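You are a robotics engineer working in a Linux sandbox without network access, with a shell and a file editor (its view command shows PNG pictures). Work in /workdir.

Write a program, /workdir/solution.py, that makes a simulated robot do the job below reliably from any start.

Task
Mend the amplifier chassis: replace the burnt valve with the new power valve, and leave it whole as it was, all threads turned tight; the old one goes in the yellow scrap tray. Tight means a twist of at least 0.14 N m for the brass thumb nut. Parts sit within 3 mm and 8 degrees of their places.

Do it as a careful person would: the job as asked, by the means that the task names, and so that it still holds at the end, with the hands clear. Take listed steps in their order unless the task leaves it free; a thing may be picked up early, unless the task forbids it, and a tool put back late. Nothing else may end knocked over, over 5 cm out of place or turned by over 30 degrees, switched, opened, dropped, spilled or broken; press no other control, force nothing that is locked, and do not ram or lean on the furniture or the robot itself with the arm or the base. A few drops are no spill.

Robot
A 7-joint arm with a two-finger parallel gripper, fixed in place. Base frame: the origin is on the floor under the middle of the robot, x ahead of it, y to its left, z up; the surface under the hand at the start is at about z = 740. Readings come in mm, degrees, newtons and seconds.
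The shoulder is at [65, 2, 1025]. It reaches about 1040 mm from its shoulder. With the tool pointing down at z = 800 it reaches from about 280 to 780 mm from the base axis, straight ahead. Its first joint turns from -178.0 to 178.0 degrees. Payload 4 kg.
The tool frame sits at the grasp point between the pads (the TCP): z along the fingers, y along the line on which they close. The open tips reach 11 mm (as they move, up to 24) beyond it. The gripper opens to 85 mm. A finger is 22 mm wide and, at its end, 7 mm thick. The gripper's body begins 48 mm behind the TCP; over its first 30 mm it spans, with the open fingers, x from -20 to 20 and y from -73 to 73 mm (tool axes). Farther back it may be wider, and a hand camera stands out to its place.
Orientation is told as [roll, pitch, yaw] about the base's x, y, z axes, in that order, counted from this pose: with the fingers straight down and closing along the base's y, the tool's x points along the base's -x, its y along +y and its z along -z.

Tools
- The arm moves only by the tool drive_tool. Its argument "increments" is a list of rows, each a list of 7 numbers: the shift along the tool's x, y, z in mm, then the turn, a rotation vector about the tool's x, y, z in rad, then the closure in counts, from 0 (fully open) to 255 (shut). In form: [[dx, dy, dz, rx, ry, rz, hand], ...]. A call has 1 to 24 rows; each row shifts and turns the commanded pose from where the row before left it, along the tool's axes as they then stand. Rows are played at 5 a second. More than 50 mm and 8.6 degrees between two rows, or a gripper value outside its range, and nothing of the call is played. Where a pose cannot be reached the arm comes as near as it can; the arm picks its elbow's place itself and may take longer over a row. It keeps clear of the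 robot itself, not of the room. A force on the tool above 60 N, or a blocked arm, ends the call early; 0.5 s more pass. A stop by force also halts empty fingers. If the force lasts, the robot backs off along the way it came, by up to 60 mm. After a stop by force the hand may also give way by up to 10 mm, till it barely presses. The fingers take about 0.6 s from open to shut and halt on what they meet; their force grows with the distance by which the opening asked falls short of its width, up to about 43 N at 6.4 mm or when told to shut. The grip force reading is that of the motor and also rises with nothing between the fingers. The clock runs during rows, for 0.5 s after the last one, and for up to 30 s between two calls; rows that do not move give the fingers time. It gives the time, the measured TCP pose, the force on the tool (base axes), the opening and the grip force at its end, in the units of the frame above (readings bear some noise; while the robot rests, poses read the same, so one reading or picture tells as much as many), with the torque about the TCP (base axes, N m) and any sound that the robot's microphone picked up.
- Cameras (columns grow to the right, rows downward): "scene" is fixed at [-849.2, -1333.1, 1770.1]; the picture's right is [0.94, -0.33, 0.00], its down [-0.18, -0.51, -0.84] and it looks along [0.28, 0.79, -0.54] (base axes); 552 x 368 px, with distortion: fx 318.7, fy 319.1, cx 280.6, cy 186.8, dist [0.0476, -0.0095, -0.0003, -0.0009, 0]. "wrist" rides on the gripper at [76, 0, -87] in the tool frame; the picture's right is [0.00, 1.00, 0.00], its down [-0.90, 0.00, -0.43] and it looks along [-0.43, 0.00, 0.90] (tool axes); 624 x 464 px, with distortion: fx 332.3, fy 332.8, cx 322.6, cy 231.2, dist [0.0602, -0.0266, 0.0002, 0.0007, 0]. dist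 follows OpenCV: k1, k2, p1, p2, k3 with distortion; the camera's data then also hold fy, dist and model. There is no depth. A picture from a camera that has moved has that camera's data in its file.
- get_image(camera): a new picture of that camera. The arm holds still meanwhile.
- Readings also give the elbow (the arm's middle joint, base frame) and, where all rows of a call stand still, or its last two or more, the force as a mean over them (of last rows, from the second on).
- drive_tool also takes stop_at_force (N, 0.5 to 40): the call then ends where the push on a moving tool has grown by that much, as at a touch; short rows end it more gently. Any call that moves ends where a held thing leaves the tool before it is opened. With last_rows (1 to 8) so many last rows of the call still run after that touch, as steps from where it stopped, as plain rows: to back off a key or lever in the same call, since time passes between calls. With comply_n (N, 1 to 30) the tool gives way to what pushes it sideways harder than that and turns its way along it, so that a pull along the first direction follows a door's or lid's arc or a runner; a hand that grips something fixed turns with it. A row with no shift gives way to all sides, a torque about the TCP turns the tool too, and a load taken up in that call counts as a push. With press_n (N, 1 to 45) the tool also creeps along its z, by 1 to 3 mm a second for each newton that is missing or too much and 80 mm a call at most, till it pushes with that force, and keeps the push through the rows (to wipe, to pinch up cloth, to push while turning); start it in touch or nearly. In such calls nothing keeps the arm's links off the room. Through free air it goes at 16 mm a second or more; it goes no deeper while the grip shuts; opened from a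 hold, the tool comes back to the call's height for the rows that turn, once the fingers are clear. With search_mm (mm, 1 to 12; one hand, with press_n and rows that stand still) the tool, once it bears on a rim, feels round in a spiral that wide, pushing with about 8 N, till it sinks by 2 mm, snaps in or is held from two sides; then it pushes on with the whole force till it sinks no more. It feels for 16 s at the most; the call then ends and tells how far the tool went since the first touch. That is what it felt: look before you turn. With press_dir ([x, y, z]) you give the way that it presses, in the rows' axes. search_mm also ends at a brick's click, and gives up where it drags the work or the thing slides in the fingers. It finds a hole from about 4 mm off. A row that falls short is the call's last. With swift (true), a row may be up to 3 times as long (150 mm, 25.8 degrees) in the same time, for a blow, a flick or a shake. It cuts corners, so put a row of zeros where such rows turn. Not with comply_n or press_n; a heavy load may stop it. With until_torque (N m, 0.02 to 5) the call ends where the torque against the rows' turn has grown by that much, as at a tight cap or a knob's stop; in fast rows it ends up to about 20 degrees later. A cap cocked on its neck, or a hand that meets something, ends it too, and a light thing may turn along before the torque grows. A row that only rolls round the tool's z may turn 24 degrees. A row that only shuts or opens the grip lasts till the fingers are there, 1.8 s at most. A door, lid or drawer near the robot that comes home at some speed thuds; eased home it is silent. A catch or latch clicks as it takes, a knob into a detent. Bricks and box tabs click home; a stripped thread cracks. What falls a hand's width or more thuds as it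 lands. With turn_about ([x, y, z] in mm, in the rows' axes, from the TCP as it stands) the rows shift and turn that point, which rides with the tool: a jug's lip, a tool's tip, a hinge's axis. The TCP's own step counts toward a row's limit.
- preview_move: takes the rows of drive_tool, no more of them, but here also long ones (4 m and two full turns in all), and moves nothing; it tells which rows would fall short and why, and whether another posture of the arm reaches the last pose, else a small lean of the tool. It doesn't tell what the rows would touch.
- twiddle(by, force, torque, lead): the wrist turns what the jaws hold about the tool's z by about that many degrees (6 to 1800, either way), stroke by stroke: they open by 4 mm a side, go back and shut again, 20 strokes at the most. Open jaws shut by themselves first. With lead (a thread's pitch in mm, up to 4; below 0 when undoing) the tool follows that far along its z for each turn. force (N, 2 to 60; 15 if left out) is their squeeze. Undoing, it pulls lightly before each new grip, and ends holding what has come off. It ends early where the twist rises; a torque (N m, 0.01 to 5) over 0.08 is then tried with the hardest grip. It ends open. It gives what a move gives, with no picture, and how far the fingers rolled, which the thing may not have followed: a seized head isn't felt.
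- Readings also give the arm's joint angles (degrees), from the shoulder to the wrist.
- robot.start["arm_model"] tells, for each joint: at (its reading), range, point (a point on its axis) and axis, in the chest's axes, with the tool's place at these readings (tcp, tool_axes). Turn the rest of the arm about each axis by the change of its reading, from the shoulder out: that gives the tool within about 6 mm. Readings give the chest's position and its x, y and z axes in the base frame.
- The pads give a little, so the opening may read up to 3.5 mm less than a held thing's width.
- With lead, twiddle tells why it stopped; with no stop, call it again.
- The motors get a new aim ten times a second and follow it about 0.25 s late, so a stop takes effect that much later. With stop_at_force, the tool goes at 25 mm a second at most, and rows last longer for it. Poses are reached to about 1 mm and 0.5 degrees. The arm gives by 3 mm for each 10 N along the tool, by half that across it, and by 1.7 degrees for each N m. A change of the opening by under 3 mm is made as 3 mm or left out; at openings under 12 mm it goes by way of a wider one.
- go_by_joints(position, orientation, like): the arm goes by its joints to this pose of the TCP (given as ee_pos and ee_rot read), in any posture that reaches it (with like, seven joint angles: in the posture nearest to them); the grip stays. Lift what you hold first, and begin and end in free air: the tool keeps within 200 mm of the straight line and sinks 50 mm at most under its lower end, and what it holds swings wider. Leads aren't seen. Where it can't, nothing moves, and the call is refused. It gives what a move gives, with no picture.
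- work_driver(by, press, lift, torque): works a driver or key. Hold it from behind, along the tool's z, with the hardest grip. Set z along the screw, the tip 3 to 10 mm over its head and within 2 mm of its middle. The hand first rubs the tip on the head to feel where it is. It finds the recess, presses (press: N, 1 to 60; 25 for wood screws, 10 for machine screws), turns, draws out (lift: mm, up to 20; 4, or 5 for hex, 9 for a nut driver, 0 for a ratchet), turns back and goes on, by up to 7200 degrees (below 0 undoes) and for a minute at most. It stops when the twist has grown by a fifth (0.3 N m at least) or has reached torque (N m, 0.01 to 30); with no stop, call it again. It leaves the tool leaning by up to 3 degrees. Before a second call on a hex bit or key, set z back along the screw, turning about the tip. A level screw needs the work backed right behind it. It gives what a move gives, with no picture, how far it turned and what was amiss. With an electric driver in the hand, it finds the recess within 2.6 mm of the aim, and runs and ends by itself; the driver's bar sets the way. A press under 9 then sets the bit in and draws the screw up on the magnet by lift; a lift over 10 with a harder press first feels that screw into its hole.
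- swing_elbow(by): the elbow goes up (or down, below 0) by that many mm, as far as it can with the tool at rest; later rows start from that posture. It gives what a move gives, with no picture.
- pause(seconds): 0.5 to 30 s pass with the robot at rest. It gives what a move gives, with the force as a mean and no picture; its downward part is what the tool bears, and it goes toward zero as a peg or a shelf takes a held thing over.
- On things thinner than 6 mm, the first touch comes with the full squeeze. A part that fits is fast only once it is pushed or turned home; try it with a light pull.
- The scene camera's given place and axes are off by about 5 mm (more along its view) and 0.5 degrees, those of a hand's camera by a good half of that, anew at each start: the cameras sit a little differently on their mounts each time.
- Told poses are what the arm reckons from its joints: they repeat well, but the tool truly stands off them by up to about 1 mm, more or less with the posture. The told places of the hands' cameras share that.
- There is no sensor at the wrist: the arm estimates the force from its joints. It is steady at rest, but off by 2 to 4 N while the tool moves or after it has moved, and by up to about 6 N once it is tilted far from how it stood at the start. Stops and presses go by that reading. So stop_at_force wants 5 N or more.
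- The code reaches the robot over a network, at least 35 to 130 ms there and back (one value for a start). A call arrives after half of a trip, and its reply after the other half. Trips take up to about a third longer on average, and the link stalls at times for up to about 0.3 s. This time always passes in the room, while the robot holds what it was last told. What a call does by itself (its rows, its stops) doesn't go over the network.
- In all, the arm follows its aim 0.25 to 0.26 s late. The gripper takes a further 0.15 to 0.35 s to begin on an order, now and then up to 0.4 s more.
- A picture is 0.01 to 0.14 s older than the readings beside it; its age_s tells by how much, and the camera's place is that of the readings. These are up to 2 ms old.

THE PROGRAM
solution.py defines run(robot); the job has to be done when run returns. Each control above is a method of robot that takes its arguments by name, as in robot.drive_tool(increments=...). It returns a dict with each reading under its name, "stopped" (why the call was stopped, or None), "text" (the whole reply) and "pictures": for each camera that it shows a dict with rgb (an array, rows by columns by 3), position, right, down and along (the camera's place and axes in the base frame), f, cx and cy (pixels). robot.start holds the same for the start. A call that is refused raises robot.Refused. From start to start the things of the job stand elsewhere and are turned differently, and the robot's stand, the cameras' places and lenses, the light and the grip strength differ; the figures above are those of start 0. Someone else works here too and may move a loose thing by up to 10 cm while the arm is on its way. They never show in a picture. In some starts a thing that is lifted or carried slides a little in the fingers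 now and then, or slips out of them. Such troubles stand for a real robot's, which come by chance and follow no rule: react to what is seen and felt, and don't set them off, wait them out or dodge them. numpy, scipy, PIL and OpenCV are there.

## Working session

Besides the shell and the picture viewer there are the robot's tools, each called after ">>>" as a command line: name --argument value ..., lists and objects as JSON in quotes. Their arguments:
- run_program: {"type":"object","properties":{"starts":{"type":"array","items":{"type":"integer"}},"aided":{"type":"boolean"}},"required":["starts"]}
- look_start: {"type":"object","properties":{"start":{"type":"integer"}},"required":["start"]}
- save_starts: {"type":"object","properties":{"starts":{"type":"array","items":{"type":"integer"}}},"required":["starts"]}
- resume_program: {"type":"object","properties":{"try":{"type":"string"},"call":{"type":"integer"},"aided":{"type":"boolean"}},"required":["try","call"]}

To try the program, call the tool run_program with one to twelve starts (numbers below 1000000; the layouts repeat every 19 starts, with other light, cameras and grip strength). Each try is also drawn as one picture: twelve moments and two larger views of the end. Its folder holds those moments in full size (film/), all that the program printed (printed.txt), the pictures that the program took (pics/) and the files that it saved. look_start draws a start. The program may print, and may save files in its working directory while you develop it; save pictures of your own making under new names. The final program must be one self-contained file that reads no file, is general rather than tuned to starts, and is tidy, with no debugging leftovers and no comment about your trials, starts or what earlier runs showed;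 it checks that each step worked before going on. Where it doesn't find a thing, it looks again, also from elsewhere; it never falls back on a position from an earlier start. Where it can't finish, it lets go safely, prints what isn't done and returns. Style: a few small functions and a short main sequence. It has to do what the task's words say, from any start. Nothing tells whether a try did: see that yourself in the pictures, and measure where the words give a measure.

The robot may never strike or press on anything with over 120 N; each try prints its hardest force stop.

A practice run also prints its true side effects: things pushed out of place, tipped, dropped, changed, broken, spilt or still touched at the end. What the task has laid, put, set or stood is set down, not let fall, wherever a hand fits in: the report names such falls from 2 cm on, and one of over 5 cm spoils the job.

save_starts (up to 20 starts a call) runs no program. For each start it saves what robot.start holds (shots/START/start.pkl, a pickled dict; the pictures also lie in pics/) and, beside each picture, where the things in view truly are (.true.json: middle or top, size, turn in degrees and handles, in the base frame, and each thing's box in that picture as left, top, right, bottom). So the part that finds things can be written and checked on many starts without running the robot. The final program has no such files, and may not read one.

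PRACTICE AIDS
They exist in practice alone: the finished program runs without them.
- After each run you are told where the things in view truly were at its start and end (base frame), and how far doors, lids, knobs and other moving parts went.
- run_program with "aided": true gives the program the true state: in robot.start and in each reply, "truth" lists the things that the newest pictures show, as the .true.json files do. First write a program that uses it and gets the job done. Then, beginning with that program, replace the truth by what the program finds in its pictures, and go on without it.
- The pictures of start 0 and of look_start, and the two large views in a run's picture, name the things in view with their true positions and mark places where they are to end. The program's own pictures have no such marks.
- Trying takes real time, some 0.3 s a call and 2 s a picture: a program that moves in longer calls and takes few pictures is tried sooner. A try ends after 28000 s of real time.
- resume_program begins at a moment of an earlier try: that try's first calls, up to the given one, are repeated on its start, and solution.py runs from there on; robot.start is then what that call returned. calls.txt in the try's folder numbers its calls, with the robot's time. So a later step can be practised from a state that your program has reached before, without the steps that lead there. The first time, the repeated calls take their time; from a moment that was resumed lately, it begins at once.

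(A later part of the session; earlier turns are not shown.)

```bash
cd /workdir && cat src/30_view.py src/40_arm.py
```

```text
# ---------------------------------------------------------------- pictures

class View:
    """A picture of the hand camera, with the camera's pose corrected by its mounting error."""

    def __init__(self, picture, mount, tool, opening):
        self.rgb = cv2.GaussianBlur(picture["rgb"].astype(np.float32), (0, 0), 0.7)
        self.told = shift(*picture["position"])
        self.told[:3, :3] = Rotation.from_matrix(
            np.c_[picture["right"], picture["down"], picture["along"]]).as_matrix()
        self.focal = np.array([picture["f"], picture.get("fy", picture["f"])])
        self.centre = np.array([picture["cx"], picture["cy"]])
        self.lens = picture.get("dist", np.zeros(5))
        self.tool, self.camera = tool, self.told @ twist(mount)
        self.blank_fingers(opening)

    def blank_fingers(self, opening):
        hidden = np.zeros(self.rgb.shape[:2], np.uint8)
        for low, high in finger_boxes(opening):
            corners = self.pixels(place(self.tool, list(product(*zip(low, high)))))
            cv2.fillConvexPoly(hidden, cv2.convexHull(np.int32(np.round(corners))), 1)
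        self.rgb[cv2.dilate(hidden, np.ones((5, 5))) > 0] = np.nan

    def pixels(self, points, camera=None):
        local = place(inv(self.camera if camera is None else camera), points)
        xy = np.clip(local[..., :2] / np.maximum(local[..., 2:], 1.0), -1.6, 1.6)
        x, y = xy[..., 0], xy[..., 1]
        k1, k2, p1, p2, k3 = self.lens
        r2 = x * x + y * y
        bent = xy * (1 + r2 * (k1 + r2 * (k2 + r2 * k3)))[..., None]
        bent += np.stack([2 * p1 * x * y + p2 * (r2 + 2 * x * x), p1 * (r2 + 2 * y * y) + 2 * p2 * x * y], -1)
        return bent * self.focal + self.centre

    def at_pixels(self, pixels):
        """The colours at a 2-D array of pixels; NaN outside the picture and on the fingers."""
        return cv2.remap(self.rgb, np.float32(pixels), None, cv2.INTER_LINEAR,
                         borderMode=cv2.BORDER_CONSTANT, borderValue=(np.nan,) * 3)

    def colours(self, points):
        return self.at_pixels(self.pixels(points))


def nearest_edges(view, curves, reach):
    """For each piece of the curves: the strongest edge within reach pixels, its normal and its strength."""
    a = view.pixels(np.vstack([curve[:-1] for curve in curves]))
    b = view.pixels(np.vstack([curve[1:] for curve in curves]))
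    normal = (b - a)[:, ::-1] * (1, -1) / (norm(b - a, axis=1, keepdims=True) + 1e-9)
    steps = np.arange(-reach - 0.75, reach + 0.76, 0.25)
    profile = np.mean([view.at_pixels((a + (b - a) * part)[:, None] + steps[:, None] * normal[:, None])
                       for part in (0.2, 0.5, 0.8)], axis=0)
    profile = np.sqrt(profile + 4)
    slope = np.nan_to_num(norm(profile[:, 4:] - profile[:, :-4], axis=2))
    peak = (slope[:, 1:-1] >= slope[:, :-2]) & (slope[:, 1:-1] > slope[:, 2:])
    steps, slope = steps[3:-3], slope[:, 1:-1] * peak
    best = np.argmax(slope * np.exp(-0.5 * (steps / reach) ** 2), axis=1)
    seen = np.isfinite(profile).all(axis=(1, 2))
    return (a + b) / 2 + steps[best, None] * normal, normal, np.where(seen, slope[np.arange(len(best)), best], np.nan)


def middles(curves):
    return np.vstack([(curve[:-1] + curve[1:]) / 2 for curve in curves])


WIDE = (8, 5, 3, 2, 1.5)


def fit_edges(views, outline, start, leeway, reaches=(5, 3, 2, 1.5)):
    """Adjust the numbers of outline(numbers, view) to the edges seen; also gives the share of it that is matched."""
    numbers = np.array(start, float)
    for reach in reaches:
        edges = [nearest_edges(view, outline(numbers, view), reach) for view in views]

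        def misses(trial):
            across = [np.sum((view.pixels(middles(outline(trial, view))) - spot) * normal, axis=1)
                      * np.sqrt(np.clip(np.nan_to_num(strength) / 0.8, 0, 1))
                      for view, (spot, normal, strength) in zip(views, edges)]
            return np.r_[reach / 2 * np.arctan(np.concatenate(across) * 2 / reach), (trial - start) / leeway]

        numbers = least_squares(misses, numbers, max_nfev=8).x
    strength = np.concatenate([nearest_edges(view, outline(numbers, view), 1)[2] for view in views])
    return numbers, np.sum(strength > 0.25) / max(np.isfinite(strength).sum(), 0.4 * len(strength))


def fit_pose(views, outline, guess, leeway, reaches=(5, 3, 2, 1.5)):
    """Refine a thing's pose within a leeway of shifts and turns in its own frame (0: fixed)."""
    free = np.flatnonzero(leeway)

    def posed(numbers):
        six = np.zeros(6)
        six[free] = numbers
        return guess @ twist(six)

    def curves(numbers, view):
        pose = posed(numbers)
        return [place(pose, curve) for curve in outline(place(inv(pose), view.camera[:3, 3]))]

    numbers, quality = fit_edges(views, curves, np.zeros(len(free)), np.array(leeway)[free], reaches)
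    return posed(numbers), quality


def grid(half, pitch):
    axis = np.arange(-(half // pitch), half // pitch + 1) * float(pitch)
    return np.meshgrid(axis, axis)


def contrast(values, spread, full):
    """How far each value lies over those around it, from -1 to 1; 0 where nothing is seen."""
    seen = np.isfinite(values)
    mean = (cv2.GaussianBlur(np.nan_to_num(values), (0, 0), spread)
            / (cv2.GaussianBlur(np.float32(seen), (0, 0), spread) + 1e-6))
    return np.nan_to_num(np.clip((values - mean) / full, -1, 1))


def band(x, y, half_x, half_y, inner, outer):
    """1 where a point lies between two distances from the border of a rectangle (inside is below 0)."""
    out = np.maximum(np.abs(x) - half_x, np.abs(y) - half_y)
    return 1.0 * ((out >= inner) & (out < outer))


def ring(x, y, inner, outer):
    return 1.0 * ((np.hypot(x, y) >= inner) & (np.hypot(x, y) < outer))


@dataclass
class Kind:
    """How a thing looks from above: its outline, and colour features with where they are high or low around it."""
    name: str
    outline: object
    cues: list
    size: float
    pitch: float
    yaws: range
    distance: float
    least: float
    quality: float = 0.5

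    def search(self, view, plane, half, count=1):
        """The best matches on a level plane, within half of its origin, as (score, pose)."""
        x, y = grid(half + self.size, self.pitch)
        colours = np.log(view.colours(place(plane, np.dstack([x, y, 0 * x]))) + 8).transpose(2, 0, 1)
        features = [np.float32(feature(*colours)) for feature, _ in self.cues]
        u, v = grid(self.size, self.pitch)
        best, best_yaw = np.full(x.shape, -1.0), np.zeros(x.shape)
        for yaw in self.yaws:
            c, s = np.cos(np.radians(yaw)), np.sin(np.radians(yaw))
            score = np.min([correlate(feature, weights(c * u + s * v, c * v - s * u))
                            for feature, (_, weights) in zip(features, self.cues)], axis=0)
            best_yaw[score > best] = yaw
            best = np.maximum(best, score)
        best[np.maximum(np.abs(x), np.abs(y)) > half] = -1
        found = []
        for _ in range(count):
            at = np.unravel_index(np.argmax(best), best.shape)
            found.append((best[at], plane @ flat(x[at], y[at], best_yaw[at])))
            best[np.hypot(x - x[at], y - y[at]) < max(self.size / 5, 15)] = -1
        return found

    def sight(self, view, guess, half, plausible=lambda pose: True):
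        """The thing's pose within half of the guess and level with it, or None."""
        best, most = None, 0
        for score, pose in self.search(view, guess, half, 4):
            if self.yaws.stop == 180:
                pose = facing(pose, yaw_of(guess))
            if score > self.least and plausible(pose):
                pose, quality = fit_pose([view], self.outline, pose, (10, 10, 0, 0, 0, 5 * (len(self.yaws) > 1)), WIDE)
                if quality > self.quality and score + quality > most:
                    best, most = pose, score + quality
        return best


def correlate(feature, weights):
    weights = np.where(weights > 0, weights / weights.clip(0).sum(), weights / (-weights).clip(0).sum()) / 2
    return cv2.filter2D(feature, -1, np.float32(weights), borderType=cv2.BORDER_CONSTANT)


def warm(r, g, b):
    return contrast(np.minimum(r - b, 0.5) + 0.3 * g.clip(4.2), 6, 0.1)


def yellow(r, g, b):
    return contrast(2 * g - b - 0.5 * r, 10, 0.25)


def red(r, g, b):
    return contrast(r - g, 12, 0.15)


def brown(r, g, b):
    return np.nan_to_num(np.clip(np.minimum((r - g - 0.1) / 0.05, (r - 2 * g + b + 0.04) / 0.04), -1, 1), nan=-1)


def dark(r, g, b):
    disc = cv2.getStructuringElement(cv2.MORPH_ELLIPSE, (21, 21))
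    spots = cv2.morphologyEx(cv2.medianBlur(np.nan_to_num(g), 3), cv2.MORPH_BLACKHAT, disc)
    return np.clip(spots / 0.3 - 0.5, 0, 2) * np.nan_to_num(np.clip((0.5 - r + b) / 0.2, 0, 1))


BOARD = Kind("board", lambda eye: rectangle(0, 0, 0, 602, 292, 30),
             [(warm, lambda x, y: band(x, y, 301, 146, 0, 30) - band(x, y, 301, 146, -30, 0))],
             385, 6, range(0, 180, 2), 560, 0.4)
CHASSIS = Kind("chassis", chassis_outline,
               [(warm, lambda x, y: (band(x, y - 30, 130, 70, -12, 0) - band(x, y - 30, 130, 70, 3, 15)) * (y < 40)),
                (lambda r, g, b: contrast(r + g - b, 12, 0.3),
                 lambda x, y: band(x, y - 15, 120, 15, -15, 0) - band(np.abs(x) - 92, y - 72, 28, 18, -18, 0))],
               190, 3, range(0, 360, 3), 330, 0.2, 0.65)
BLOCK = Kind("block", block_outline, [(warm, lambda x, y: band(x, y, 26, 26, -8, 0) - band(x, y, 26, 26, 2, 8))],
             50, 2, range(-10, 11, 2), 220, 0.3)
TRAY = Kind("tray", lambda eye: rectangle(0, 0, 0, 130, 100),
            [(yellow, lambda x, y: band(x, y, 65, 50, -12, 0) - band(x, y, 65, 50, 3, 18))],
            110, 3, range(0, 180, 3), 300, 0.4)
GUARD = Kind("guard", guard_outline, [(red, lambda x, y: band(x, y, 84, 23, -9, 0) - band(x, y, 84, 23, 2, 12))],
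             104, 2, range(0, 180, 2), 250, 0.35)
NUT = Kind("nut", nut_outline, [(yellow, lambda x, y: ring(x, y, 4, 10.5) - ring(x, y, 12.5, 18))],
           20, 1, range(1), 180, 0.3)
SOCKET = Kind("socket", socket_outline,
              [(lambda r, g, b: contrast(g, 10, 0.3), lambda x, y: ring(x, y, 5.5, 15) - ring(x, y, 0, 3.5))],
              16, 0.5, range(1), 180, 0.3)
SPARE = Kind("lying valve", lambda eye: [place(LYING, curve) for curve in valve_outline(place(inv(LYING), eye))],
             [(brown, lambda x, y: band(x + 21, y, 10, 15, -12, 0) - band(x - 10, y, 18, 10, -12, 0)
               - band(x + 21, y, 10, 15, 3, 9) * (np.abs(y) > 15)),
              (dark, lambda x, y: ring(x - 32, y, 0, 13) * (x > 33) - ring(x - 32, y, 17, 24) * (x > 28)
               - band(x - 14, y, 11, 8, -12, 0))],
             60, 1.5, range(0, 360, 4), 220, 0.25, 0.65)


def with_stripe(view, valve):
    """The upright valve's pose turned so that its white stripe points along -y; None if the stripe is not in sight."""
    eye = bearing(place(inv(valve), view.camera[:3, 3]))
    angles = eye + np.arange(-90.0, 91.0)
    around = 15.4 * np.c_[np.cos(np.radians(angles)), np.sin(np.radians(angles)), 0 * angles]
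    blue = np.median(view.colours(place(valve, [around + (0, 0, z) for z in range(4, 17)]))[..., 2], axis=0)
    blue = np.nan_to_num(blue, nan=255)
    ratio = (blue[14:-14] + 8) / (np.maximum(blue[:-28], blue[28:]) + 8)
    at = np.argmax(ratio)
    if not 1.6 < ratio[at] or np.isnan(view.colours(place(valve, [[around[at + 14] + (0, 0, 10)]]))).any():
        return None
    window = slice(at, at + 29)
    weights = np.clip(blue[window] - (blue[at + 14] + max(blue[at], blue[at + 28])) / 2, 0, None)
    return valve @ turn("z", np.average(angles[window], weights=weights) + 90)


# ---------------------------------------------------------------- moving the arm

def hand(yaw, tilt=0.0):
    """The hand with its camera looking along yaw; a tilt above 0 leans it so that the camera comes up."""
    return turn("z", yaw) @ turn("y", tilt) @ DOWN


def raised(pose, by):
    return shift(z=by) @ pose


def outward(pose):
    return bearing(pose[:3, 3] - SHOULDER)


def viewpoint(target, distance, yaw, slant):
    """The tool pose that shows the target a little above the picture's middle, clear of the fingers."""
    return shift(*target) @ hand(yaw, -slant) @ inv(CAMERA @ turn("y", 8) @ shift(z=distance))


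def unlike(a, b):
    """How far two postures differ, leaving out turns of two joints in line that cancel."""
    d = a - b
    return max(abs(d[0] - d[2]), abs(d[0]) / 3, abs(d[1]), abs(d[4] + d[6]), abs(d[4]) / 2, abs(d[5]))


class Arm:
    """The robot, what it holds, and moves that keep clear of the things on the bench."""

    def __init__(self, robot, bench):
        self.robot, self.state, self.bench = robot, robot.start, bench
        self.aim, self.opening = self.pose, self.width
        self.mount = np.zeros(6)
        self.load = self.held = None

    @property
    def pose(self):
        pose = shift(*self.state["ee_pos"])
        pose[:3, :3] = Rotation.from_euler("xyz", self.state["ee_rot"], degrees=True).as_matrix()
        return pose @ DOWN

    @property
    def width(self):
        return self.state["gripper_width"]

    @property
    def joints(self):
        return np.array(self.state["joint angles"])

    @property
    def carried(self):
        return self.pose @ self.held

    def carrying(self, pose):
        """The tool pose that brings the load to this pose."""
        return pose @ inv(self.held)

    def note(self, reply):
        self.state = reply
        far, turned = gap(self.aim, self.pose)
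        stopped = reply["stopped"] or ""
        if stopped or far > 8 or turned > 4:
            self.aim = self.pose
        if self.load and self.width < 10:
            name, self.load = self.load, None
            self.bench[name] = fallen(name, self.carried)
            raise Failed(f"the {name} slipped out of the fingers")
        return stopped

    def row(self, step=np.eye(4), opening=None):
        turned = Rotation.from_matrix(step[:3, :3]).as_rotvec()
        opening = min(self.opening if opening is None else opening, OPEN)
        return [*step[:3, 3].tolist(), *turned.tolist(), round(255 * (1 - opening / OPEN))]

    def move(self, pose, step=35, **options):
        """Go in a straight line; tells why it stopped early, if it did."""
        way = steps_between(self.aim, pose, step)
        for part in (way[i:i + 25] for i in range(0, len(way) - 1, 24)):
            rows, self.aim = [self.row(inv(a) @ b) for a, b in zip(part, part[1:])], part[-1]
            stopped = self.note(self.robot.drive_tool(increments=rows, **options))
            if stopped:
                return stopped
        return ""

    def settle(self, pose):
        """Go to a near pose in free air exactly: a move by joints leaves no error from earlier rows."""
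        self.move(pose, 15)
        self.by_joints(pose, self.joints, 0)

    def press(self, force, **options):
        """Push straight down with that force, then rest where the push has led."""
        down = (-self.pose[2, :3]).tolist()
        self.note(self.robot.drive_tool(increments=[self.row()] * 8, press_n=force, press_dir=down, **options))
        self.by_joints(self.pose, self.joints, 0)

    def spin(self, sense):
        """Turn a nut by one swing of the wrist (sense 1 tightens, -1 undoes), following its thread."""
        roll, lead = turn("z", sense * SWING / 10), shift(z=sense * PITCH * SWING / 360)
        rows = [self.row(step, 0) for step in [np.eye(4)] + [roll] * 10]
        rows += [self.row(step) for step in [np.eye(4), lead] + [inv(roll)] * 10]
        self.aim = self.aim @ lead
        if self.note(self.robot.drive_tool(increments=rows)):
            raise Failed("the hand was stopped while it turned a nut")

    def twiddle(self, by, **options):
        stopped = self.note(self.robot.twiddle(by=by, lead=PITCH * np.sign(by).item(), force=25, **options))
        self.aim = self.pose
        return stopped

    def grip(self, opening):
        self.opening = opening
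        self.note(self.robot.drive_tool(increments=[self.row()] * 2))

    def hold(self, name, pose):
        self.bench.pop(name, None)
        self.load, self.held = name, inv(self.pose) @ pose

    def release(self):
        """Open a little and leave the load where it is."""
        self.bench[self.load], self.load = self.carried, None
        self.grip(self.width + 9)
        self.draw_back()

    def draw_back(self):
        self.move(self.aim @ BACK, 15)

    def look(self):
        picture = self.robot.get_image(camera="wrist")["pictures"]["wrist"]
        return View(picture, self.mount, self.pose, self.width)

    def points(self):
        points = hand_points(round(self.width))
        return np.vstack([points, place(self.held, POINTS[kind_of(self.load)])]) if self.load else points

    def is_free(self, poses, points, room, but=None):
        solids = self.bench.solids(but)
        return all(clearance(pose, points, solids) >= room for pose in poses)

    def room(self, pose):
        return clearance(pose, self.points(), self.bench.solids())

    def gate(self, pose):
        """The pose over everything from which this one is reached in a straight line; None if there is none."""
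        points, room = self.points(), min(8, self.room(pose) - 0.5)
        rise = max(0, CLEAR_HEIGHT - place(pose, points)[:, 2].min())
        inward = unit((SHOULDER - pose[:3, 3]) * (1, 1, 0))
        for back in (0, 40, 80, 130, 180, 240):
            gate = raised(shift(*back * inward) @ pose, rise)
            way = steps_between(gate, pose, 20)
            if np.isfinite(posture(way)[0]) and self.is_free(way, points, room):
                return gate
        return None

    def effort(self, tool, kind):
        """How hard it is to bring the fingers, open for a kind of thing, to this pose; inf if it can't be done."""
        way, fingers, things = [tool @ BACK, tool], hand_points(OPENING[kind]), self.bench.solids()[1:]
        strain = posture(way)[0]
        return strain if np.isfinite(strain) and all(clearance(pose, fingers, things) > 4 for pose in way) else np.inf

    def choose(self, options, room, but=None):
        """Of the options (cost, tool poses in turn), the poses of the cheapest that is in reach and leaves room."""
        ranked = []
        for cost, poses in options:
            strain, q = posture(poses)
            if np.isfinite(cost + strain):
                ranked.append((cost + strain + np.abs(q[0] - self.joints).max() / 200, len(ranked), poses))
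        bare, things = hand_points(round(self.width) + (9 if self.load else 0)), self.bench.solids(but)[1:]
        best, least = None, np.inf
        for cost, _, poses in sorted(ranked):
            if cost < least and self.is_free(poses[::-1], bare, 0.1, but):
                way = poses[:1] + [pose for a, b in zip(poses, poses[1:]) for pose in steps_between(a, b, 12)[1:]]
                near = min(clearance(pose, bare, things) for pose in way)
                cost += 0.6 * max(0, 6 - near)
                if cost < least and min(near, self.room(poses[0])) >= room and self.gate(poses[0]) is not None:
                    best, least = poses, cost
        return best

    def goes_straight(self, pose, q):
        """Whether a straight move to the pose is free and leaves the arm near the posture q; big turns swing the elbow."""
        way = steps_between(self.pose, pose)
        strain, angles = posture(way)
        return (np.isfinite(strain) and gap(self.pose, pose)[1] < 55
                and max(unlike(angles[0], self.joints), unlike(angles[-1], q)) < 45
                and self.is_free(way, self.points(), min(8, self.room(way[0]) - 1, self.room(pose) - 1)))

    def travel(self, *poses):
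        """Go to the first pose, over everything if need be, in a posture that also serves for the others."""
        pose = poses[0]
        if not self.goes_straight(pose, posture(poses)[1][0]):
            leave, enter = self.gate(self.pose), self.gate(pose)
            if enter is None:
                raise Failed("there is no way to the next pose")
            if leave is not None and gap(leave, self.pose)[0] > 3:
                self.move(leave)
            q = posture([enter, *poses])[1][0]
            if self.goes_straight(enter, q):
                self.move(enter)
            if gap(self.pose, enter)[0] > 5 or gap(self.pose, enter)[1] > 3:
                self.swing(enter, q)
        if max(gap(self.pose, pose)) > 1.5:
            self.move(pose)
        if gap(self.pose, pose)[0] > 6 or gap(self.pose, pose)[1] > 4:
            raise Failed("the arm fell short of its pose")

    def swing(self, pose, q):
        """Go by the joints, by way of upright poses higher up if the direct way is too low or is refused."""
        way = [tool_pose(angles) for angles in np.linspace(self.joints, q, 16)]
        if self.is_free(way, self.points(), 14) and self.by_joints(pose, q):
            return
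        for here, angles in ((self.pose, self.joints), (pose, q)):
            roll = np.clip(angles[6] + angles[4] * np.cos(np.radians(angles[5])), -165, 165)
            upright = np.array([outward(here), 15, 0, 75, 0, 90, roll])
            self.by_joints(tool_pose(upright), upright)
        if not self.by_joints(pose, q):
            raise Failed("there is no way to the next pose")

    def by_joints(self, pose, q, splits=2):
        angles = Rotation.from_matrix((pose @ DOWN)[:3, :3]).as_euler("xyz", degrees=True)
        try:
            reply = self.robot.go_by_joints(position=pose[:3, 3].tolist(), orientation=angles.tolist(), like=q.tolist())
        except self.robot.Refused:
            half = (self.joints + q) / 2
            return splits > 0 and self.by_joints(tool_pose(half), half, splits - 1) and self.by_joints(pose, q, splits - 1)
        self.aim = pose
        self.note(reply)
        return True

    def view_of(self, target, distance, slant=0, yaw=None):
        """Look at a point from about that far, that much off the vertical, and along that yaw if one is given."""
        poses = self.choose([(abs(off - slant) / 8 + 3 * abs(scale - 1) + (yaw is not None and abs(wrap(along - yaw)) / 20),
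                              [viewpoint(target, distance * scale, along, off)])
                             for along, off, scale in product(range(0, 360, 15), range(-20, 51, 10), (0.85, 1, 1.25))], 15)
        if poses is None:
            raise Failed("there is no place to look from")
        self.travel(*poses)
        return self.look()
```

```bash
cd /workdir && cat src/50_find.py src/60_handle.py
```

```text
# ---------------------------------------------------------------- finding things

def find(arm, kind, guess, plausible=lambda pose: True):
    """Look for a thing around a guess: from above, then from farther off and from other sides."""
    for scale, slant, side in ((1, 0, None), (1.6, 0, 90), (1.6, 15, -90), (2, 15, 180)):
        view = arm.view_of(guess[:3, 3], scale * kind.distance, slant, side and outward(guess) + side)
        pose = kind.sight(view, guess, 120 * scale ** 1.5, plausible)
        if pose is not None and (scale > 1 or gap(pose, guess)[0] > kind.distance / 5):
            pose = kind.sight(arm.view_of(pose[:3, 3], kind.distance), pose, 30, plausible)
        if pose is not None:
            return pose
    raise Failed(f"the {kind.name} was not found")


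def find_board(arm):
    """Look around for the grey board; gives a view of it."""
    view, first = arm.look(), outward(arm.pose)
    for side in sorted(range(-120, 121, 40), key=lambda side: abs(side - first)):
        for _ in range(3):
            score, guess = BOARD.search(view, shift(z=MAT), 850)[0]
            if score < 0.25:
                break
            view = arm.view_of(guess[:3, 3], BOARD.distance)
            board = BOARD.sight(view, guess, 60)
            if board is not None:
                arm.bench["board"] = facing(board, outward(board) - 90)
                return view
        view = arm.view_of(place(flat(*SHOULDER[:2], side), (550, 0, MAT)), BOARD.distance)
    raise Failed("the board was not found")


def find_chassis(arm):
    """Find the chassis again, in case it has been moved with all that is on it."""
    bench = arm.bench
    old, new = bench["chassis"], find(arm, CHASSIS, bench["chassis"])
    if gap(old, new)[0] > 3 or gap(old, new)[1] > 1.5:
        bench.update({name: new @ inv(old) @ pose for name, pose in bench.items() if is_mounted(pose)})


def find_loose(arm, name):
    """Find a thing that lies on or beside the board."""
    bench, kind = arm.bench, {"nut": NUT, "guard": GUARD, "valve": SPARE, "tray": TRAY}[kind_of(name)]
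    last = bench[name] @ inv(LYING) if kind is SPARE else bench[name]
    guess = flat(*last[:2, 3], yaw_of(last), MAT + RESTING[kind_of(name)])

    def plausible(pose):
        x, y, _ = place(inv(bench["board"]), pose[:3, 3])
        return abs(x) < 380 and -230 < y < 175 and clearance(pose, [(0, 0, -4)], bench.solids(name)[1:]) > 0

    found = find(arm, kind, guess, plausible)
    bench[name] = found @ LYING if kind is SPARE else found


def sight(view, name, pose, held=False):
    """The exact pose of a thing that should be at about this one."""
    if kind_of(name) == "nut":
        seen = NUT.sight(view, pose, 10)
    else:
        if kind_of(name) == "guard":
            outline, leeway = guard_outline, (3, 1, 2, 1, 1, 1) if held else (5, 5, 0, 0, 0, 3)
        else:
            outline = valve_outline
            leeway = (2, 2, 3, 1.5, 1.5, 0) if held else (3, 3, 0, 0, 0, 0) if is_upright(pose) else (0, 2, 2, 2, 0, 0)
        seen, quality = fit_pose([view], outline, pose, leeway, (12, *WIDE))
        seen = seen if quality > 0.5 else None
    if seen is None:
        raise Failed(f"the {name} is not where it should be")
    return seen


def calibrate(arm):
    """Work out the camera's mounting error and the chassis' exact pose from views of the two nuts."""
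    bench = arm.bench
    near = min((bench.on_chassis(x, NUT_TOP) for x in STUDS.values()), key=lambda pose: norm(pose[:2, 3]))
    views = [arm.view_of(bench.on_chassis(0, NUT_TOP)[:3, 3], GUARD.distance)]
    for side, height in ((60, 140), (60, 55), (-60, 55), (-120, 110)):
        arm.travel(shift(*near[:3, 3]) @ shift(z=height) @ hand(outward(near) + side))
        views.append(arm.look())
    seen = [(view, x, NUT.sight(view, bench.on_chassis(x, NUT_TOP), 18)) for view in views for x in STUDS.values()]
    seen = [(view, x, view.pixels(nut[:3, 3])) for view, x, nut in seen if nut is not None]

    def misses(numbers):
        chassis = bench.on_chassis(0, NUT_TOP) @ flat(*numbers[6:])
        return np.concatenate([view.pixels(place(chassis, (x, 0, 0)), view.told @ twist(numbers[:6])) - pixel
                               for view, x, pixel in seen] + [numbers[:3] / 6, numbers[3:6] / 0.6])

    fit = least_squares(misses, np.zeros(9), loss="soft_l1")
    if len(seen) < 5 or len({x for _, x, _ in seen}) < 2 or np.median(np.abs(fit.fun)) > 1:
        raise Failed("the nuts were not seen well enough")
    arm.mount, bench["chassis"] = fit.x[:6], bench["chassis"] @ flat(*fit.x[6:])


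def survey(arm):
    """Find board, chassis, tray and block."""
    bench = arm.bench
    bench.clear()
    view = find_board(arm)
    guess = GUARD.search(view, raised(bench["board"], GUARD_TOP - MAT), 300)[0][1]
    bench["chassis"] = find(arm, CHASSIS, raised(guess, PLATE - GUARD_TOP))
    bench["guard"] = bench.on_chassis(0, GUARD_TOP)
    calibrate(arm)
    bench["guard"] = bench.on_chassis(0, GUARD_TOP)
    bench.update({name: bench.on_chassis(x, NUT_TOP) for name, x in STUDS.items()})
    bench["good valve"], bench["burnt valve"] = (bench.on_chassis(x, SOCKET_TOP) for x in (-SOCKET_X, SOCKET_X))
    bench["tray"] = TRAY.search(view, raised(bench["board"], RESTING["tray"]), 380)[0][1]
    bench["block"] = bench["new valve"] = bench["board"] @ BLOCK_ON_BOARD


def find_standing_spare(arm):
    """Whether the new valve stands in its block; if so, note which way its stripe points."""
    bench = arm.bench
    block, stripe = bench["block"], yaw_of(bench["new valve"]) + 90
    yaws = sorted(outward(block) + np.array([15, 115, -115]), key=lambda yaw: abs(wrap(yaw - stripe)))
    for yaw in yaws:
        view = arm.view_of(place(block, (0, 0, 25)), 180, 40, yaw)
        score, seen = BLOCK.search(view, block, 20)[0]
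        try:
            valve = sight(view, "new valve", seen if score > BLOCK.least else block)
        except Failed:
            if yaw == yaws[0]:
                return False
            continue
        striped = with_stripe(view, valve)
        bench["new valve"] = flat(*valve[:2, 3], outward(block) + 90, BLOCK_TOP) if striped is None else striped
        if striped is not None:
            break
    return True


def find_spare(arm):
    """Find the new valve, standing in its block or lying."""
    bench = arm.bench
    if not (is_upright(bench["new valve"]) and find_standing_spare(arm)):
        find_loose(arm, "new valve")


def tell_valves_apart(arm):
    """The burnt valve is the one with a milky instead of a black dome."""
    bench, names = arm.bench, ("burnt valve", "good valve")
    dome = np.array([circle(0, 0, 64.2 + 11.9 * np.cos(a), 13.7 * np.sin(a), 12) for a in (0.2, 0.4, 0.6, 0.8)])
    for slant in (0, 20, 30):
        view = arm.view_of(bench.on_chassis(0, GUARD_TOP)[:3, 3], 200, slant)
        shades = [np.median(view.colours(place(bench[name], dome)).min(axis=2)) + 10 for name in names]
        if max(shades) > 1.8 * min(shades):
            bench["good valve"], bench["burnt valve"] = (bench[names[i]] for i in np.argsort(shades))
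            return
    raise Failed("neither valve looks burnt")


# ---------------------------------------------------------------- taking and setting down

def valve_grasp(along, side, lean, depth):
    """The hand on a valve: that far up, the camera that far round from the stripe, leaning off the valve's axis."""
    return shift(z=along) @ hand(90 + side, -lean) @ shift(z=-depth)


def plan_grasp(arm, name, grasps):
    """Open the fingers for a thing; gives the way to the best of the grasps (cost, tool pose in its frame), or None."""
    thing = arm.bench[name]
    arm.grip(OPENING[kind_of(name)])
    return arm.choose([(cost, [thing @ grasp @ BACK, thing @ grasp]) for cost, grasp in grasps], 1.5, name)


def reach_for(arm, name, grasps):
    """Bring the open fingers round a thing, after a last look at it."""
    thing, poses = arm.bench[name], plan_grasp(arm, name, grasps)
    if poses is None:
        raise Failed(f"the {name} is out of reach")
    arm.travel(*poses)
    arm.bench[name] = sight(arm.look(), name, thing)
    pose = arm.bench[name] @ inv(thing) @ poses[1]
    arm.settle(between(pose, pose @ BACK, 0.7))
    if arm.move(pose, 5, stop_at_force=10) and gap(arm.pose, pose)[0] > 3:
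        arm.draw_back()
        raise Failed(f"the fingers met something on their way to the {name}")


def take(arm, name, grasps):
    """Grip a thing and lift it straight off its place."""
    reach_for(arm, name, grasps)
    opened = arm.opening
    arm.grip(0)
    if abs(arm.width - WIDTH[kind_of(name)]) > 3.5:
        arm.grip(opened)
        arm.draw_back()
        raise Failed(f"the {name} is not between the fingers")
    arm.hold(name, arm.bench[name])
    lift(arm)


def lift(arm):
    if arm.move(raised(arm.aim, 25), 4):
        raise Failed(f"the {arm.load} does not come free")


def check_load(arm):
    """Measure how the load sits in the fingers now; gives the view."""
    view = arm.look()
    arm.hold(arm.load, sight(view, arm.load, arm.carried, held=True))
    return view


def hover(arm, places, height=40, room=0.5):
    """Carry the load to that height over the best of the places (cost, pose); gives that place."""
    tools = [(cost, arm.carrying(pose)) for cost, pose in places]
    poses = arm.choose([(cost, [raised(tool, height), tool, tool @ BACK]) for cost, tool in tools], room)
    if poses is None:
        raise Failed(f"no place for the {arm.load} is in reach")
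    arm.travel(*poses)
    return poses[1] @ arm.held


def height_over(arm, seat):
    return arm.carried[2, 3] - seat[2, 3]


def put_down(arm, places):
    """Set the load down on the best of the places."""
    seat = hover(arm, places, 30, 4.5)
    for _ in range(3):
        arm.move(arm.carrying(raised(seat, -5)), 4, stop_at_force=7)
        if height_over(arm, seat) < 6:
            break
    else:
        if height_over(arm, seat) > 15:
            raise Failed(f"something is in the way of the {arm.load}")
    arm.release()


def lower(arm, seat, start, enough):
    """Lower the load from a height onto its seat, feeling for the way in if it stops short; tells if it is in."""
    arm.settle(arm.carrying(raised(seat, start)))
    arm.move(arm.carrying(raised(seat, -3)), 2, stop_at_force=7)
    if height_over(arm, seat) > enough:
        arm.press(10, search_mm=3)
    return height_over(arm, seat) <= enough


def laid(arm, spot):
    """The held valve's pose when it lies at a level pose with the hand on top of it."""
    return spot @ LYING @ turn("z", 180 - bearing(-inv(arm.held)[:2, 2]))


def free_spots(arm, kind):
    """Level poses (cost, pose) on the board where a thing of that kind lies free and can be taken again."""
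    bench = arm.bench
    points, solids = place(LYING, POINTS[kind]) if kind == "valve" else POINTS[kind], bench.solids()[1:]
    grasp = LYING @ valve_grasp(50, -90, 45, 15) if kind == "valve" else shift(z=GRIP_HEIGHT[kind]) @ hand(0)
    for y, x, yaw in product(range(-110, 111, 20), range(-280, 281, 20), range(0, 360, 30)):
        spot = flat(x, y, yaw, RESTING[kind])
        inside = np.min((305, 150) - np.abs(place(spot, points)[:, :2]))
        spot = bench["board"] @ spot
        room = min(inside, clearance(spot, points, solids)) if inside > 10 else 0
        if room > 10:
            cost = max(0, norm(spot[:2, 3] - SHOULDER[:2]) - 550) / 50 + (40 - room) / 10
            yield cost + arm.effort(spot @ grasp, kind), spot


def park(arm):
    """Set the load down on a free part of the board; a nut so that it leaves the best place to the guard."""
    kind = kind_of(arm.load)
    spots = [(cost, laid(arm, spot) if kind == "valve" else spot) for cost, spot in free_spots(arm, kind)]
    if kind == "nut" and is_mounted(arm.bench["guard"]):
        for _, kept in sorted(free_spots(arm, "guard"), key=lambda option: option[0])[:1]:
            spots = [(cost - min(20, clearance(spot, POINTS[kind], guard_solids(kept))), spot) for cost, spot in spots]
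    put_down(arm, spots)
```

```bash
cd /workdir && cat src/70_job.py devtail.py dev.py t29.py t28.py t30.py lg.py
```

```text
# ---------------------------------------------------------------- the new valve

def standing_grasps(sides):
    return [(abs(side) / 20 + abs(lean - 20) / 15 + (along - 54) / 8, valve_grasp(along, side, lean, 15))
            for side in sides for lean in (15, 20, 25, 35, 45) for along in (54, 58)]


def plugging_grasps(bench):
    """Grasps that show the camera the stripe and leave the hand room at the socket."""
    solids, grasps = chassis_solids(bench["chassis"]) + valve_solids(bench["good valve"]), []
    for cost, grasp in standing_grasps(range(-50, 51, 10)):
        tool = bench.socket() @ grasp
        room = min(clearance(pose, hand_points(OPENING["valve"]), solids) for pose in steps_between(tool, tool @ BACK, 14))
        if room > 2.5:
            grasps.append((cost + posture([raised(tool, 40), tool])[0] + 0.6 * max(0, 6 - room), grasp))
    return [(cost, grasp) for cost, grasp in grasps if np.isfinite(cost)]


def lying_grasps():
    """Grasps that stay just over the mat; the cheap ones come from the dome's side and can stand the valve up."""
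    fingers = hand_points(OPENING["valve"])
    for along, roll, lean, flip in product((10, 32, 38, 44, 50, 56, 62), (-25, -20, -10, 0, 10, 20, 25),
                                           (35, 45, 55, 72, 92, 104, 118, 130), (0, 180)):
        grasp = valve_grasp(along, roll - 90, lean, 0) @ turn("z", flip)
        depth = (place(LYING @ grasp, fingers)[:, 2].min() + RESTING["valve"] - 1.2) / (LYING @ grasp)[2, 2]
        if depth < fingertip(28) - 1.5:
            cost = abs(along - 48) / 10 + abs(roll) / 15 + abs(lean - 45) / 30 + max(0, depth - 18) / 2
            yield cost + (0 if stands_up(grasp) else 10), grasp @ shift(z=-depth)


def stands_up(grasp):
    """Whether a valve in this grasp can be set upright with the hand well over the bench."""
    return grasp[2, 2] < -0.55 and grasp[2, 0] < 0 and grasp[2, 3] > 40


def check_stripe(arm):
    """Measure how the upright valve sits in the fingers, with its stripe if that is in sight; gives the view."""
    view = check_load(arm)
    striped = with_stripe(view, arm.carried)
    if striped is not None:
        arm.hold(arm.load, striped)
    return view


def stand_in_block(arm, grasps):
    """Stand the held valve in its block, turned as far as the arm allows to where those grasps come easily."""
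    block = arm.bench["block"]
    places = [flat(*block[:2, 3], yaw, BLOCK_TOP) for yaw in range(0, 360, 10)]
    hover(arm, [(0, pose) for pose in places])
    check_stripe(arm)
    efforts = [(min(cost + arm.effort(pose @ grasp, "valve") for cost, grasp in grasps), pose) for pose in places]
    seat = hover(arm, [(min(cost + gap(pose, other)[1] / 4 for cost, other in efforts), pose) for pose in places])
    for _ in range(3):
        seen = BLOCK.sight(check_load(arm), block, 12)
        arm.bench["block"] = block = block if seen is None else seen
        seat[:2, 3] = block[:2, 3]
        if lower(arm, seat, 18, 4):
            return arm.release()
        arm.move(arm.carrying(raised(seat, 40)), 5)
    raise Failed("the new valve does not go into its block")


def ready_spare(arm):
    """Get the new valve to stand in its block so that it can be taken for the socket; gives the grasps for that."""
    grasps = plugging_grasps(arm.bench)
    for _ in range(8):
        if not arm.load:
            find_spare(arm)
            if not is_upright(arm.bench["new valve"]):
                take(arm, "new valve", lying_grasps())
            elif plan_grasp(arm, "new valve", grasps) is None:
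                take(arm, "new valve", standing_grasps(range(-180, 180, 10)))
            else:
                return grasps
        if stands_up(inv(arm.held)):
            stand_in_block(arm, grasps)
        else:
            park(arm)
    raise Failed("the new valve could not be set upright")


def plug_in(arm, socket):
    """Push the held valve into the socket, stripe to the front; tells if it went home."""
    hover(arm, [(0, socket)])
    for error in (0, 0, 3.5, -3.5, 7, -7):
        seen = SOCKET.sight(check_stripe(arm), socket, 10)
        if seen is None:
            raise Failed("the socket is not where it should be")
        seat = seen @ turn("z", error)
        if lower(arm, seat, 17, 8):
            arm.press(25)
            if height_over(arm, seat) < 2.5:
                return seen
        arm.move(arm.carrying(raised(seat, 40)), 4)
    raise Failed("the new valve does not go into its socket")


def fit_spare(arm):
    """Plug the new valve into the free socket and leave it standing straight."""
    bench = arm.bench
    if arm.load != "new valve" and not is_mounted(bench["new valve"]):
        take(arm, "new valve", ready_spare(arm))
    if arm.load:
        seat = plug_in(arm, bench.socket())
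        check_load(arm)
        arm.settle(arm.carrying(flat(*seat[:2, 3], yaw_of(arm.carried), arm.carried[2, 3])))
        arm.release()
    straighten(arm, bench.socket())


def straighten(arm, socket):
    """Check that the new valve stands home and upright in its socket; if not, take hold again and push it so."""
    for _ in range(3):
        views = [arm.view_of(place(socket, (0, 0, 40)), 170, 35, yaw_of(socket) + side) for side in (50, 130)]
        valve, quality = fit_pose(views, valve_outline, socket, (2, 2, 3, 3, 3, 0), WIDE)
        if quality < 0.5:
            raise Failed("the new valve is not seen in its socket")
        arm.bench["new valve"] = valve
        if valve[2, 3] < SOCKET_TOP + 2 and valve[2, 2] > np.cos(np.radians(2.5)):
            return
        reach_for(arm, "new valve", standing_grasps(range(-90, 91, 10)))
        arm.grip(0)
        arm.hold("new valve", arm.bench["new valve"])
        arm.settle(arm.carrying(flat(*valve[:2, 3], yaw_of(socket), valve[2, 3])))
        arm.press(25)
        arm.release()


# ---------------------------------------------------------------- nuts, guard and the burnt valve

def nut_grasp(nut, side):
    return shift(z=GRIP_HEIGHT["nut"]) @ hand(outward(nut) + side - yaw_of(nut))


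def remove_nut(arm, name):
    """Undo a nut and park it."""
    bench = arm.bench
    if not arm.load and is_mounted(bench[name]):
        reach_for(arm, name, [(0, nut_grasp(bench[name], 60))])
        while bench[name][2, 3] < NUT_TOP + THREAD - PITCH:
            arm.spin(-1)
            bench[name] = raised(bench[name], PITCH * SWING / 360)
        if not any("come off" in arm.twiddle(-720) for _ in range(5)):
            raise Failed(f"the {name} does not come off")
        arm.opening = 0
        arm.hold(name, arm.pose @ inv(shift(z=NUT_HEIGHT) @ DOWN))
        lift(arm)
    if arm.load:
        park(arm)
    else:
        find_loose(arm, name)


def fit_nut(arm, name):
    """Put a nut on its stud and turn it tight."""
    bench = arm.bench
    if not arm.load and not is_mounted(bench[name]):
        find_loose(arm, name)
        take(arm, name, [(0, nut_grasp(bench[name], side)) for side in range(-180, 180, 15)])
    if arm.load:
        stud = bench.on_chassis(STUDS[name], NUT_TOP)
        seat = hover(arm, [(0, flat(*stud[:2, 3], yaw_of(hand(outward(stud) - 60) @ arm.held), NUT_TOP))], 45)
        check_load(arm)
        if not lower(arm, raised(seat, THREAD), 13, 3):
            arm.move(raised(arm.pose, 30), 5)
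            raise Failed(f"the {name} does not go onto its stud")
        bench[name], arm.load = flat(*arm.carried[:2, 3], 0, NUT_TOP + THREAD), None
        arm.grip(WIDTH["nut"] + 10)
        arm.settle(bench[name] @ nut_grasp(bench[name], -60))
    else:
        reach_for(arm, name, [(0, nut_grasp(bench[name], -60))])
    tighten(arm, name)


def tighten(arm, name):
    """Turn the nut between the fingers down until a further twist no longer moves it."""
    bench = arm.bench
    while bench[name][2, 3] > NUT_TOP + 1.2 * PITCH:
        arm.spin(1)
        bench[name] = raised(bench[name], -PITCH * SWING / 360)
    bench[name] = flat(*bench[name][:2, 3], 0, NUT_TOP)
    tight = False
    for _ in range(8):
        was_tight, tight = tight, "torque" in arm.twiddle(720, torque=TIGHT)
        if was_tight and tight and abs(arm.state["fingers rolled"]) < 90:
            return arm.draw_back()
        if arm.width < WIDTH["nut"] / 2:
            break
        arm.move(raised(arm.pose, NUT_TOP + GRIP_HEIGHT["nut"] - arm.pose[2, 3]))
    arm.draw_back()
    raise Failed(f"the {name} does not get tight")


def guard_grasps(bench):
    seat = bench.on_chassis(0, GUARD_TOP)
    return [(posture([seat @ grasp])[0], grasp) for grasp in (shift(z=GRIP_HEIGHT["guard"]) @ hand(yaw) for yaw in (0, 180))]


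def remove_guard(arm):
    if not arm.load and is_mounted(arm.bench["guard"]):
        take(arm, "guard", guard_grasps(arm.bench))
    if arm.load:
        park(arm)
    else:
        find_loose(arm, "guard")


def fit_guard(arm):
    bench = arm.bench
    if not arm.load:
        find_loose(arm, "guard")
        take(arm, "guard", guard_grasps(bench))
    seat = hover(arm, [(0, bench.on_chassis(0, GUARD_TOP))], 45)
    check_load(arm)
    if not lower(arm, seat, 22, 2.5):
        arm.move(raised(arm.pose, 30), 5)
        raise Failed("the guard does not go onto its studs")
    arm.release()


def scrap_burnt_valve(arm):
    """Pull the burnt valve and lay it in the tray."""
    bench = arm.bench
    if not arm.load:
        if is_mounted(bench["burnt valve"]):
            find_loose(arm, "tray")
            take(arm, "burnt valve", [(abs(side) / 60 + (45 - lean) / 5, valve_grasp(along, side, lean, 15))
                                      for side in range(-180, 180, 10) for lean in (25, 35, 45) for along in (52, 56)])
        else:
            raise Failed("the burnt valve has fallen")
    find_loose(arm, "tray")
    spots = [(slope / 5, bench["tray"] @ flat(0, 0, yaw, TRAY_FLOOR + 15.5 + 0.55 * slope - bench["tray"][2, 3]) @ turn("y", -slope))
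             for yaw in range(0, 360, 10) for slope in (0, 10, 20)]
    put_down(arm, [(cost, laid(arm, spot)) for cost, spot in spots
                   if clearance(laid(arm, spot), POINTS["valve"], tray_solids(bench["tray"])[1:]) > 4])
    arm.view_of(bench["tray"][:3, 3], SPARE.distance)


# ---------------------------------------------------------------- the job

def attempt(arm, step):
    """Do a step; if it fails, look where the chassis is now and go on from the state reached."""
    for left in range(3, -1, -1):
        try:
            return step(arm)
        except (Failed, arm.robot.Refused) as failure:
            print(f"Trouble: {failure}.")
            if not left:
                raise
        if step is not survey:
            with suppress(Failed):
                find_chassis(arm)


def hands_clear(arm):
    """Set down what is held and go up."""
    if arm.load:
        park(arm)
    gate = arm.gate(arm.pose)
    arm.move(raised(arm.pose if gate is None else gate, 40))


def run(robot):
    arm = Arm(robot, Bench())
    steps = [("find the things", survey),
             ("stand the new valve ready", ready_spare),
             *[(f"take off the {name}", partial(remove_nut, name=name)) for name in STUDS],
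             ("take off the guard", remove_guard),
             ("find the burnt valve", tell_valves_apart),
             ("put the burnt valve in the tray", scrap_burnt_valve),
             ("plug in the new valve", fit_spare),
             ("put the guard back", fit_guard),
             *[(f"tighten the {name}", partial(fit_nut, name=name)) for name in STUDS]]
    try:
        while steps:
            attempt(arm, steps[0][1])
            del steps[0]
        print("The amplifier is mended.")
    except (Failed, robot.Refused):
        print("Not done: " + "; ".join(task for task, _ in steps) + ".")
    with suppress(Failed, robot.Refused):
        hands_clear(arm)


# ---- development logging
import pickle as _pk, sys as _sys, time as _time
np.set_printoptions(precision=2,suppress=True,linewidth=200)
_look=Arm.look; _note=Arm.note; _N=[0]; _T=[None]; _L=open('log.txt','w',buffering=1)
_W0=_time.time()
def log(*a): print(*a,file=_L)
def _chain(n=4):
    f=_sys._getframe(2); out=[]
    while f and len(out)<n:
        if f.f_code.co_name not in ('<lambda>','run','_look2','_note2','_run_code','<module>','<listcomp>','attempt','main') and not f.f_code.co_name.startswith('_'): out.append(f.f_code.co_name)
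        f=f.f_back
    return '<'.join(out)
def _look2(self):
    r=self.robot.get_image(camera='wrist'); pic=r['pictures']['wrist']; _T[0]=r.get('truth')
    tag=_chain()
    _pk.dump(dict(pic={k:v for k,v in pic.items()},tool=self.pose,w=self.width,mount=self.mount,truth=_T[0],tag=tag,bench=dict(self.bench),load=self.load,held=self.held),open(f'v{_N[0]:03d}.pkl','wb'))
    log(f'  [look {_N[0]}] {tag}'); _N[0]+=1
    return View(pic,self.mount,self.pose,self.width)
def _note2(self,r):
    keys=('time_s','ee_pos','ee_rot','contact_force','torque','gripper_width','grip_force','joint angles','elbow','chest','joints allow','mean force')
    extra=' | '.join(l[:160] for l in r['text'].split('\n') if not l.startswith(keys))
    log('    t%.0f'%r['time_s'],'W%.0f'%(_time.time()-_W0),_chain(3),r['ee_pos'],r['ee_rot'],'F',r['contact_force'],'Tz',r['torque'][2],'w',r['gripper_width'],'q',np.int32(r['joint angles']).tolist(),extra)
    return _note(self,r)
Arm.look=_look2; Arm.note=_note2
def truth(name):
    return [t for t in (_T[0] or []) if name in t['name']]
def tr(name):
    for t in truth(name): log('      TRUE',t['name'],t.get('centre',t.get('top')),t.get('yaw'),t.get('tilt'))
def xyz(p): return None if p is None else '%.1f %.1f %.1f yaw %.1f z-axis %s'%(*p[:3,3],yaw_of(p),p[:3,2].round(3))
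import pickle,glob
exec(''.join(open(f).read() for f in sorted(glob.glob('/workdir/src/[0-9]*.py'))))
np.set_printoptions(precision=2,suppress=True,linewidth=160)
def tool_of(p,r):
    T=shift(*p); T[:3,:3]=Rotation.from_euler('xyz',r,degrees=True).as_matrix(); return T@DOWN
def old(run,i,mount=np.zeros(6),w=85.3):
    p,r,pic,tr=pickle.load(open(f'/workdir/runs/{run}/v{i:02d}.pkl','rb'))
    v=View(pic,mount,tool_of(p,r),w); v.raw=pic['rgb']; return v
def draw(v,curves,sc=3,crop=None,col=(0,255,0),raw=True,pad=25,size=None):
    px=[v.pixels(c) for c in curves]
    im=np.uint8(v.raw if raw else np.nan_to_num(v.rgb,nan=255))[...,::-1]
    if crop is None:
        a=np.vstack(px); crop=(*np.maximum(a.min(0)-pad,0).astype(int),*np.minimum(a.max(0)+pad,(624,464)).astype(int))
    x0,y0,x1,y1=crop
    if x1<=x0 or y1<=y0: x0,y0,x1,y1=0,0,624,464
    if size: sc=size/max(x1-x0,y1-y0)
    im=cv2.resize(im[y0:y1,x0:x1],None,fx=sc,fy=sc,interpolation=cv2.INTER_CUBIC)
    for p in px:
        for q in ((p-(x0,y0)+.5)*sc-.5): cv2.circle(im,(int(q[0]*8),int(q[1]*8)),8,col,-1,cv2.LINE_AA,3)
    return im
def sheet(ims,cols,out='/workdir/pics/a.png'):
    h=max(i.shape[0] for i in ims);w=max(i.shape[1] for i in ims)
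    W=np.zeros((h*((len(ims)+cols-1)//cols),w*cols,3),np.uint8)
    for k,i in enumerate(ims): W[k//cols*h:k//cols*h+i.shape[0],k%cols*w:k%cols*w+i.shape[1]]=i
    cv2.imwrite(out,W)
from truths import things
def shot(i):
    s=pickle.load(open(f'/workdir/shots/{i}/start.pkl','rb')); pic=s['pictures']['wrist']
    v=View(pic,np.zeros(6),tool_of(s['ee_pos'],s['ee_rot']),s['gripper_width']); v.raw=pic['rgb']; return v
def true_board(i):
    tr,y=things(i%19)['yellow scrap tray inside'][0]
    return flat(*tr[:2],y)@shift(-222,75)
def load(run,i,mount=None):
    d=pickle.load(open(glob.glob(f'/workdir/runs/{run}*')[0]+f'/v{i:03d}.pkl','rb')) if '_' not in run else pickle.load(open(f'/workdir/runs/{run}/v{i:03d}.pkl','rb'))
    v=View(d['pic'],d['mount'] if mount is None else mount,d['tool'],d['w']); v.raw=d['pic']['rgb']; v.truth=d['truth']; v.tag=d['tag']; v.w=d['w']; return v
def nviews(run): return len(glob.glob(f'/workdir/runs/{run}/v[0-9][0-9][0-9].pkl'))
def plot(x,ys,w=450,h=200,ymax=255,xr=None):
    im=np.full((h,w,3),255,np.uint8); xr=xr or (x.min(),x.max())
    ys=np.asarray(ys).reshape(len(x),-1)
    for k in range(ys.shape[1]):
        ok=np.isfinite(ys[:,k]); cv2.polylines(im,[np.int32(np.c_[(x[ok]-xr[0])/(xr[1]-xr[0])*w,h-ys[ok,k]/ymax*h])],False,[(0,0,255),(0,160,0),(255,0,0),(0,0,0)][k%4])
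    return im
import sys
from dev import *
# usage: run idx... ; draws the held valve / bench valve fit
run=sys.argv[1]; ims=[]
for i in map(int,sys.argv[2:]):
    v=load(run,i); d=pickle.load(open(f'runs/{run}/v{i:03d}.pkl','rb'))
    held=d['load'] is not None
    name=d['load'] or ('burnt valve' if 'scrap' in d['tag'] else 'new valve')
    g=d['tool']@d['held'] if held else d['bench'][name]
    lee=(2,2,3,1.5,1.5,0) if held else (3,3,0,0,0,0) if is_upright(g) else (0,2,2,2,0,0)
    p,q=fit_pose([v],valve_outline,g,lee,(12,*WIDE))
    tv=[(t['centre'],t['yaw'],t['tilt']) for t in v.truth if 'valve' in t['name'] and 'guard' not in t['name'] and norm(np.array(t['centre'])-place(g,(0,0,31)))<40]
    st=with_stripe(v,p) if is_upright(p) else None
    print(i,d['tag'][:40],'guess',place(g,(0,0,31)).round(1),'fit',place(p,(0,0,31)).round(1),p[:3,2].round(3),'q %.2f'%q,'stripe',None if st is None else round(yaw_of(st),1),tv, 'block',d['bench']['block'][:2,3])
    im=draw(v,[place(p,c) for c in valve_outline(place(inv(p),v.camera[:3,3]))],size=400,pad=50); cv2.putText(im,str(i),(5,20),0,.6,(0,255,255),2); ims.append(im)
sheet(ims,4)
from dev import *
ims=[]
for run,ids in (('018_start4',(1,2,3)),('018_start21',(1,2,3))):
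  for i in ids:
    v=load(run,i); t=[t for t in v.truth if t['name']=='red valve guard'][0]; C=flat(*t['centre'][:2],t['yaw'],PLATE)
    f=CHASSIS.search(v,C,120,4); 
    p,q=fit_pose([v],CHASSIS.outline,f[0][1],(10,10,0,0,0,5),WIDE)
    print(run,i,v.tag,[(round(s,2),round(gap(p_,C)[0]),round(gap(p_,C)[1])) for s,p_ in f],'q',round(q,2),gap(p,C))
    ims.append(draw(v,[place(p,c) for c in CHASSIS.outline(0)],sc=1,crop=(0,0,624,464)))
sheet(ims,3)
from dev import *
run='018_start13'; ims=[]
for i in (8,14,15,20,21,22):
    v=load(run,i); d=pickle.load(open(f'runs/{run}/v{i:03d}.pkl','rb')); b=d['bench']['block']
    s=BLOCK.search(v,b,12,4); p=BLOCK.sight(v,b,12)
    print(i,b[:2,3],[(round(a,2),c[:2,3]) for a,c in s[:2]],None if p is None else (p[:2,3],yaw_of(p)),d['mount'])
    im=draw(v,[place(b if p is None else p,c) for c in block_outline(0)],size=450,pad=50); ims.append(im)
sheet(ims,3)
import sys,re
run=sys.argv[1]; a=float(sys.argv[2]) if len(sys.argv)>2 else 0; b=float(sys.argv[3]) if len(sys.argv)>3 else 1e9
pat=sys.argv[4] if len(sys.argv)>4 else ''
t=0
for l in open(f'runs/{run}/log.txt'):
    m=re.match(r'\s+t(\d+) W(\d+) (\S+) \[(.*?)\] \[(.*?)\] F \[(.*?)\] Tz (\S+) w (\S+) q \[(.*?)\] ?(.*)',l)
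    if m:
        t=int(m[1])
        f=lambda s,d=0:','.join(('%.'+str(d)+'f')%float(x) for x in s.split(','))
        F=max(abs(float(x)) for x in m[6].split(','))
        s=f"{t} {'<'.join(m[3].split('<')[:2])} {f(m[4],1)} r{f(m[5])} "+(f"F{f(m[6])} " if F>4.5 else '')+f"w{m[8]} q{f(m[9])} {m[10][:110]}"
    else: s=l.rstrip()[:150]
    if a<=t<=b and re.search(pat,s): print(s)
```

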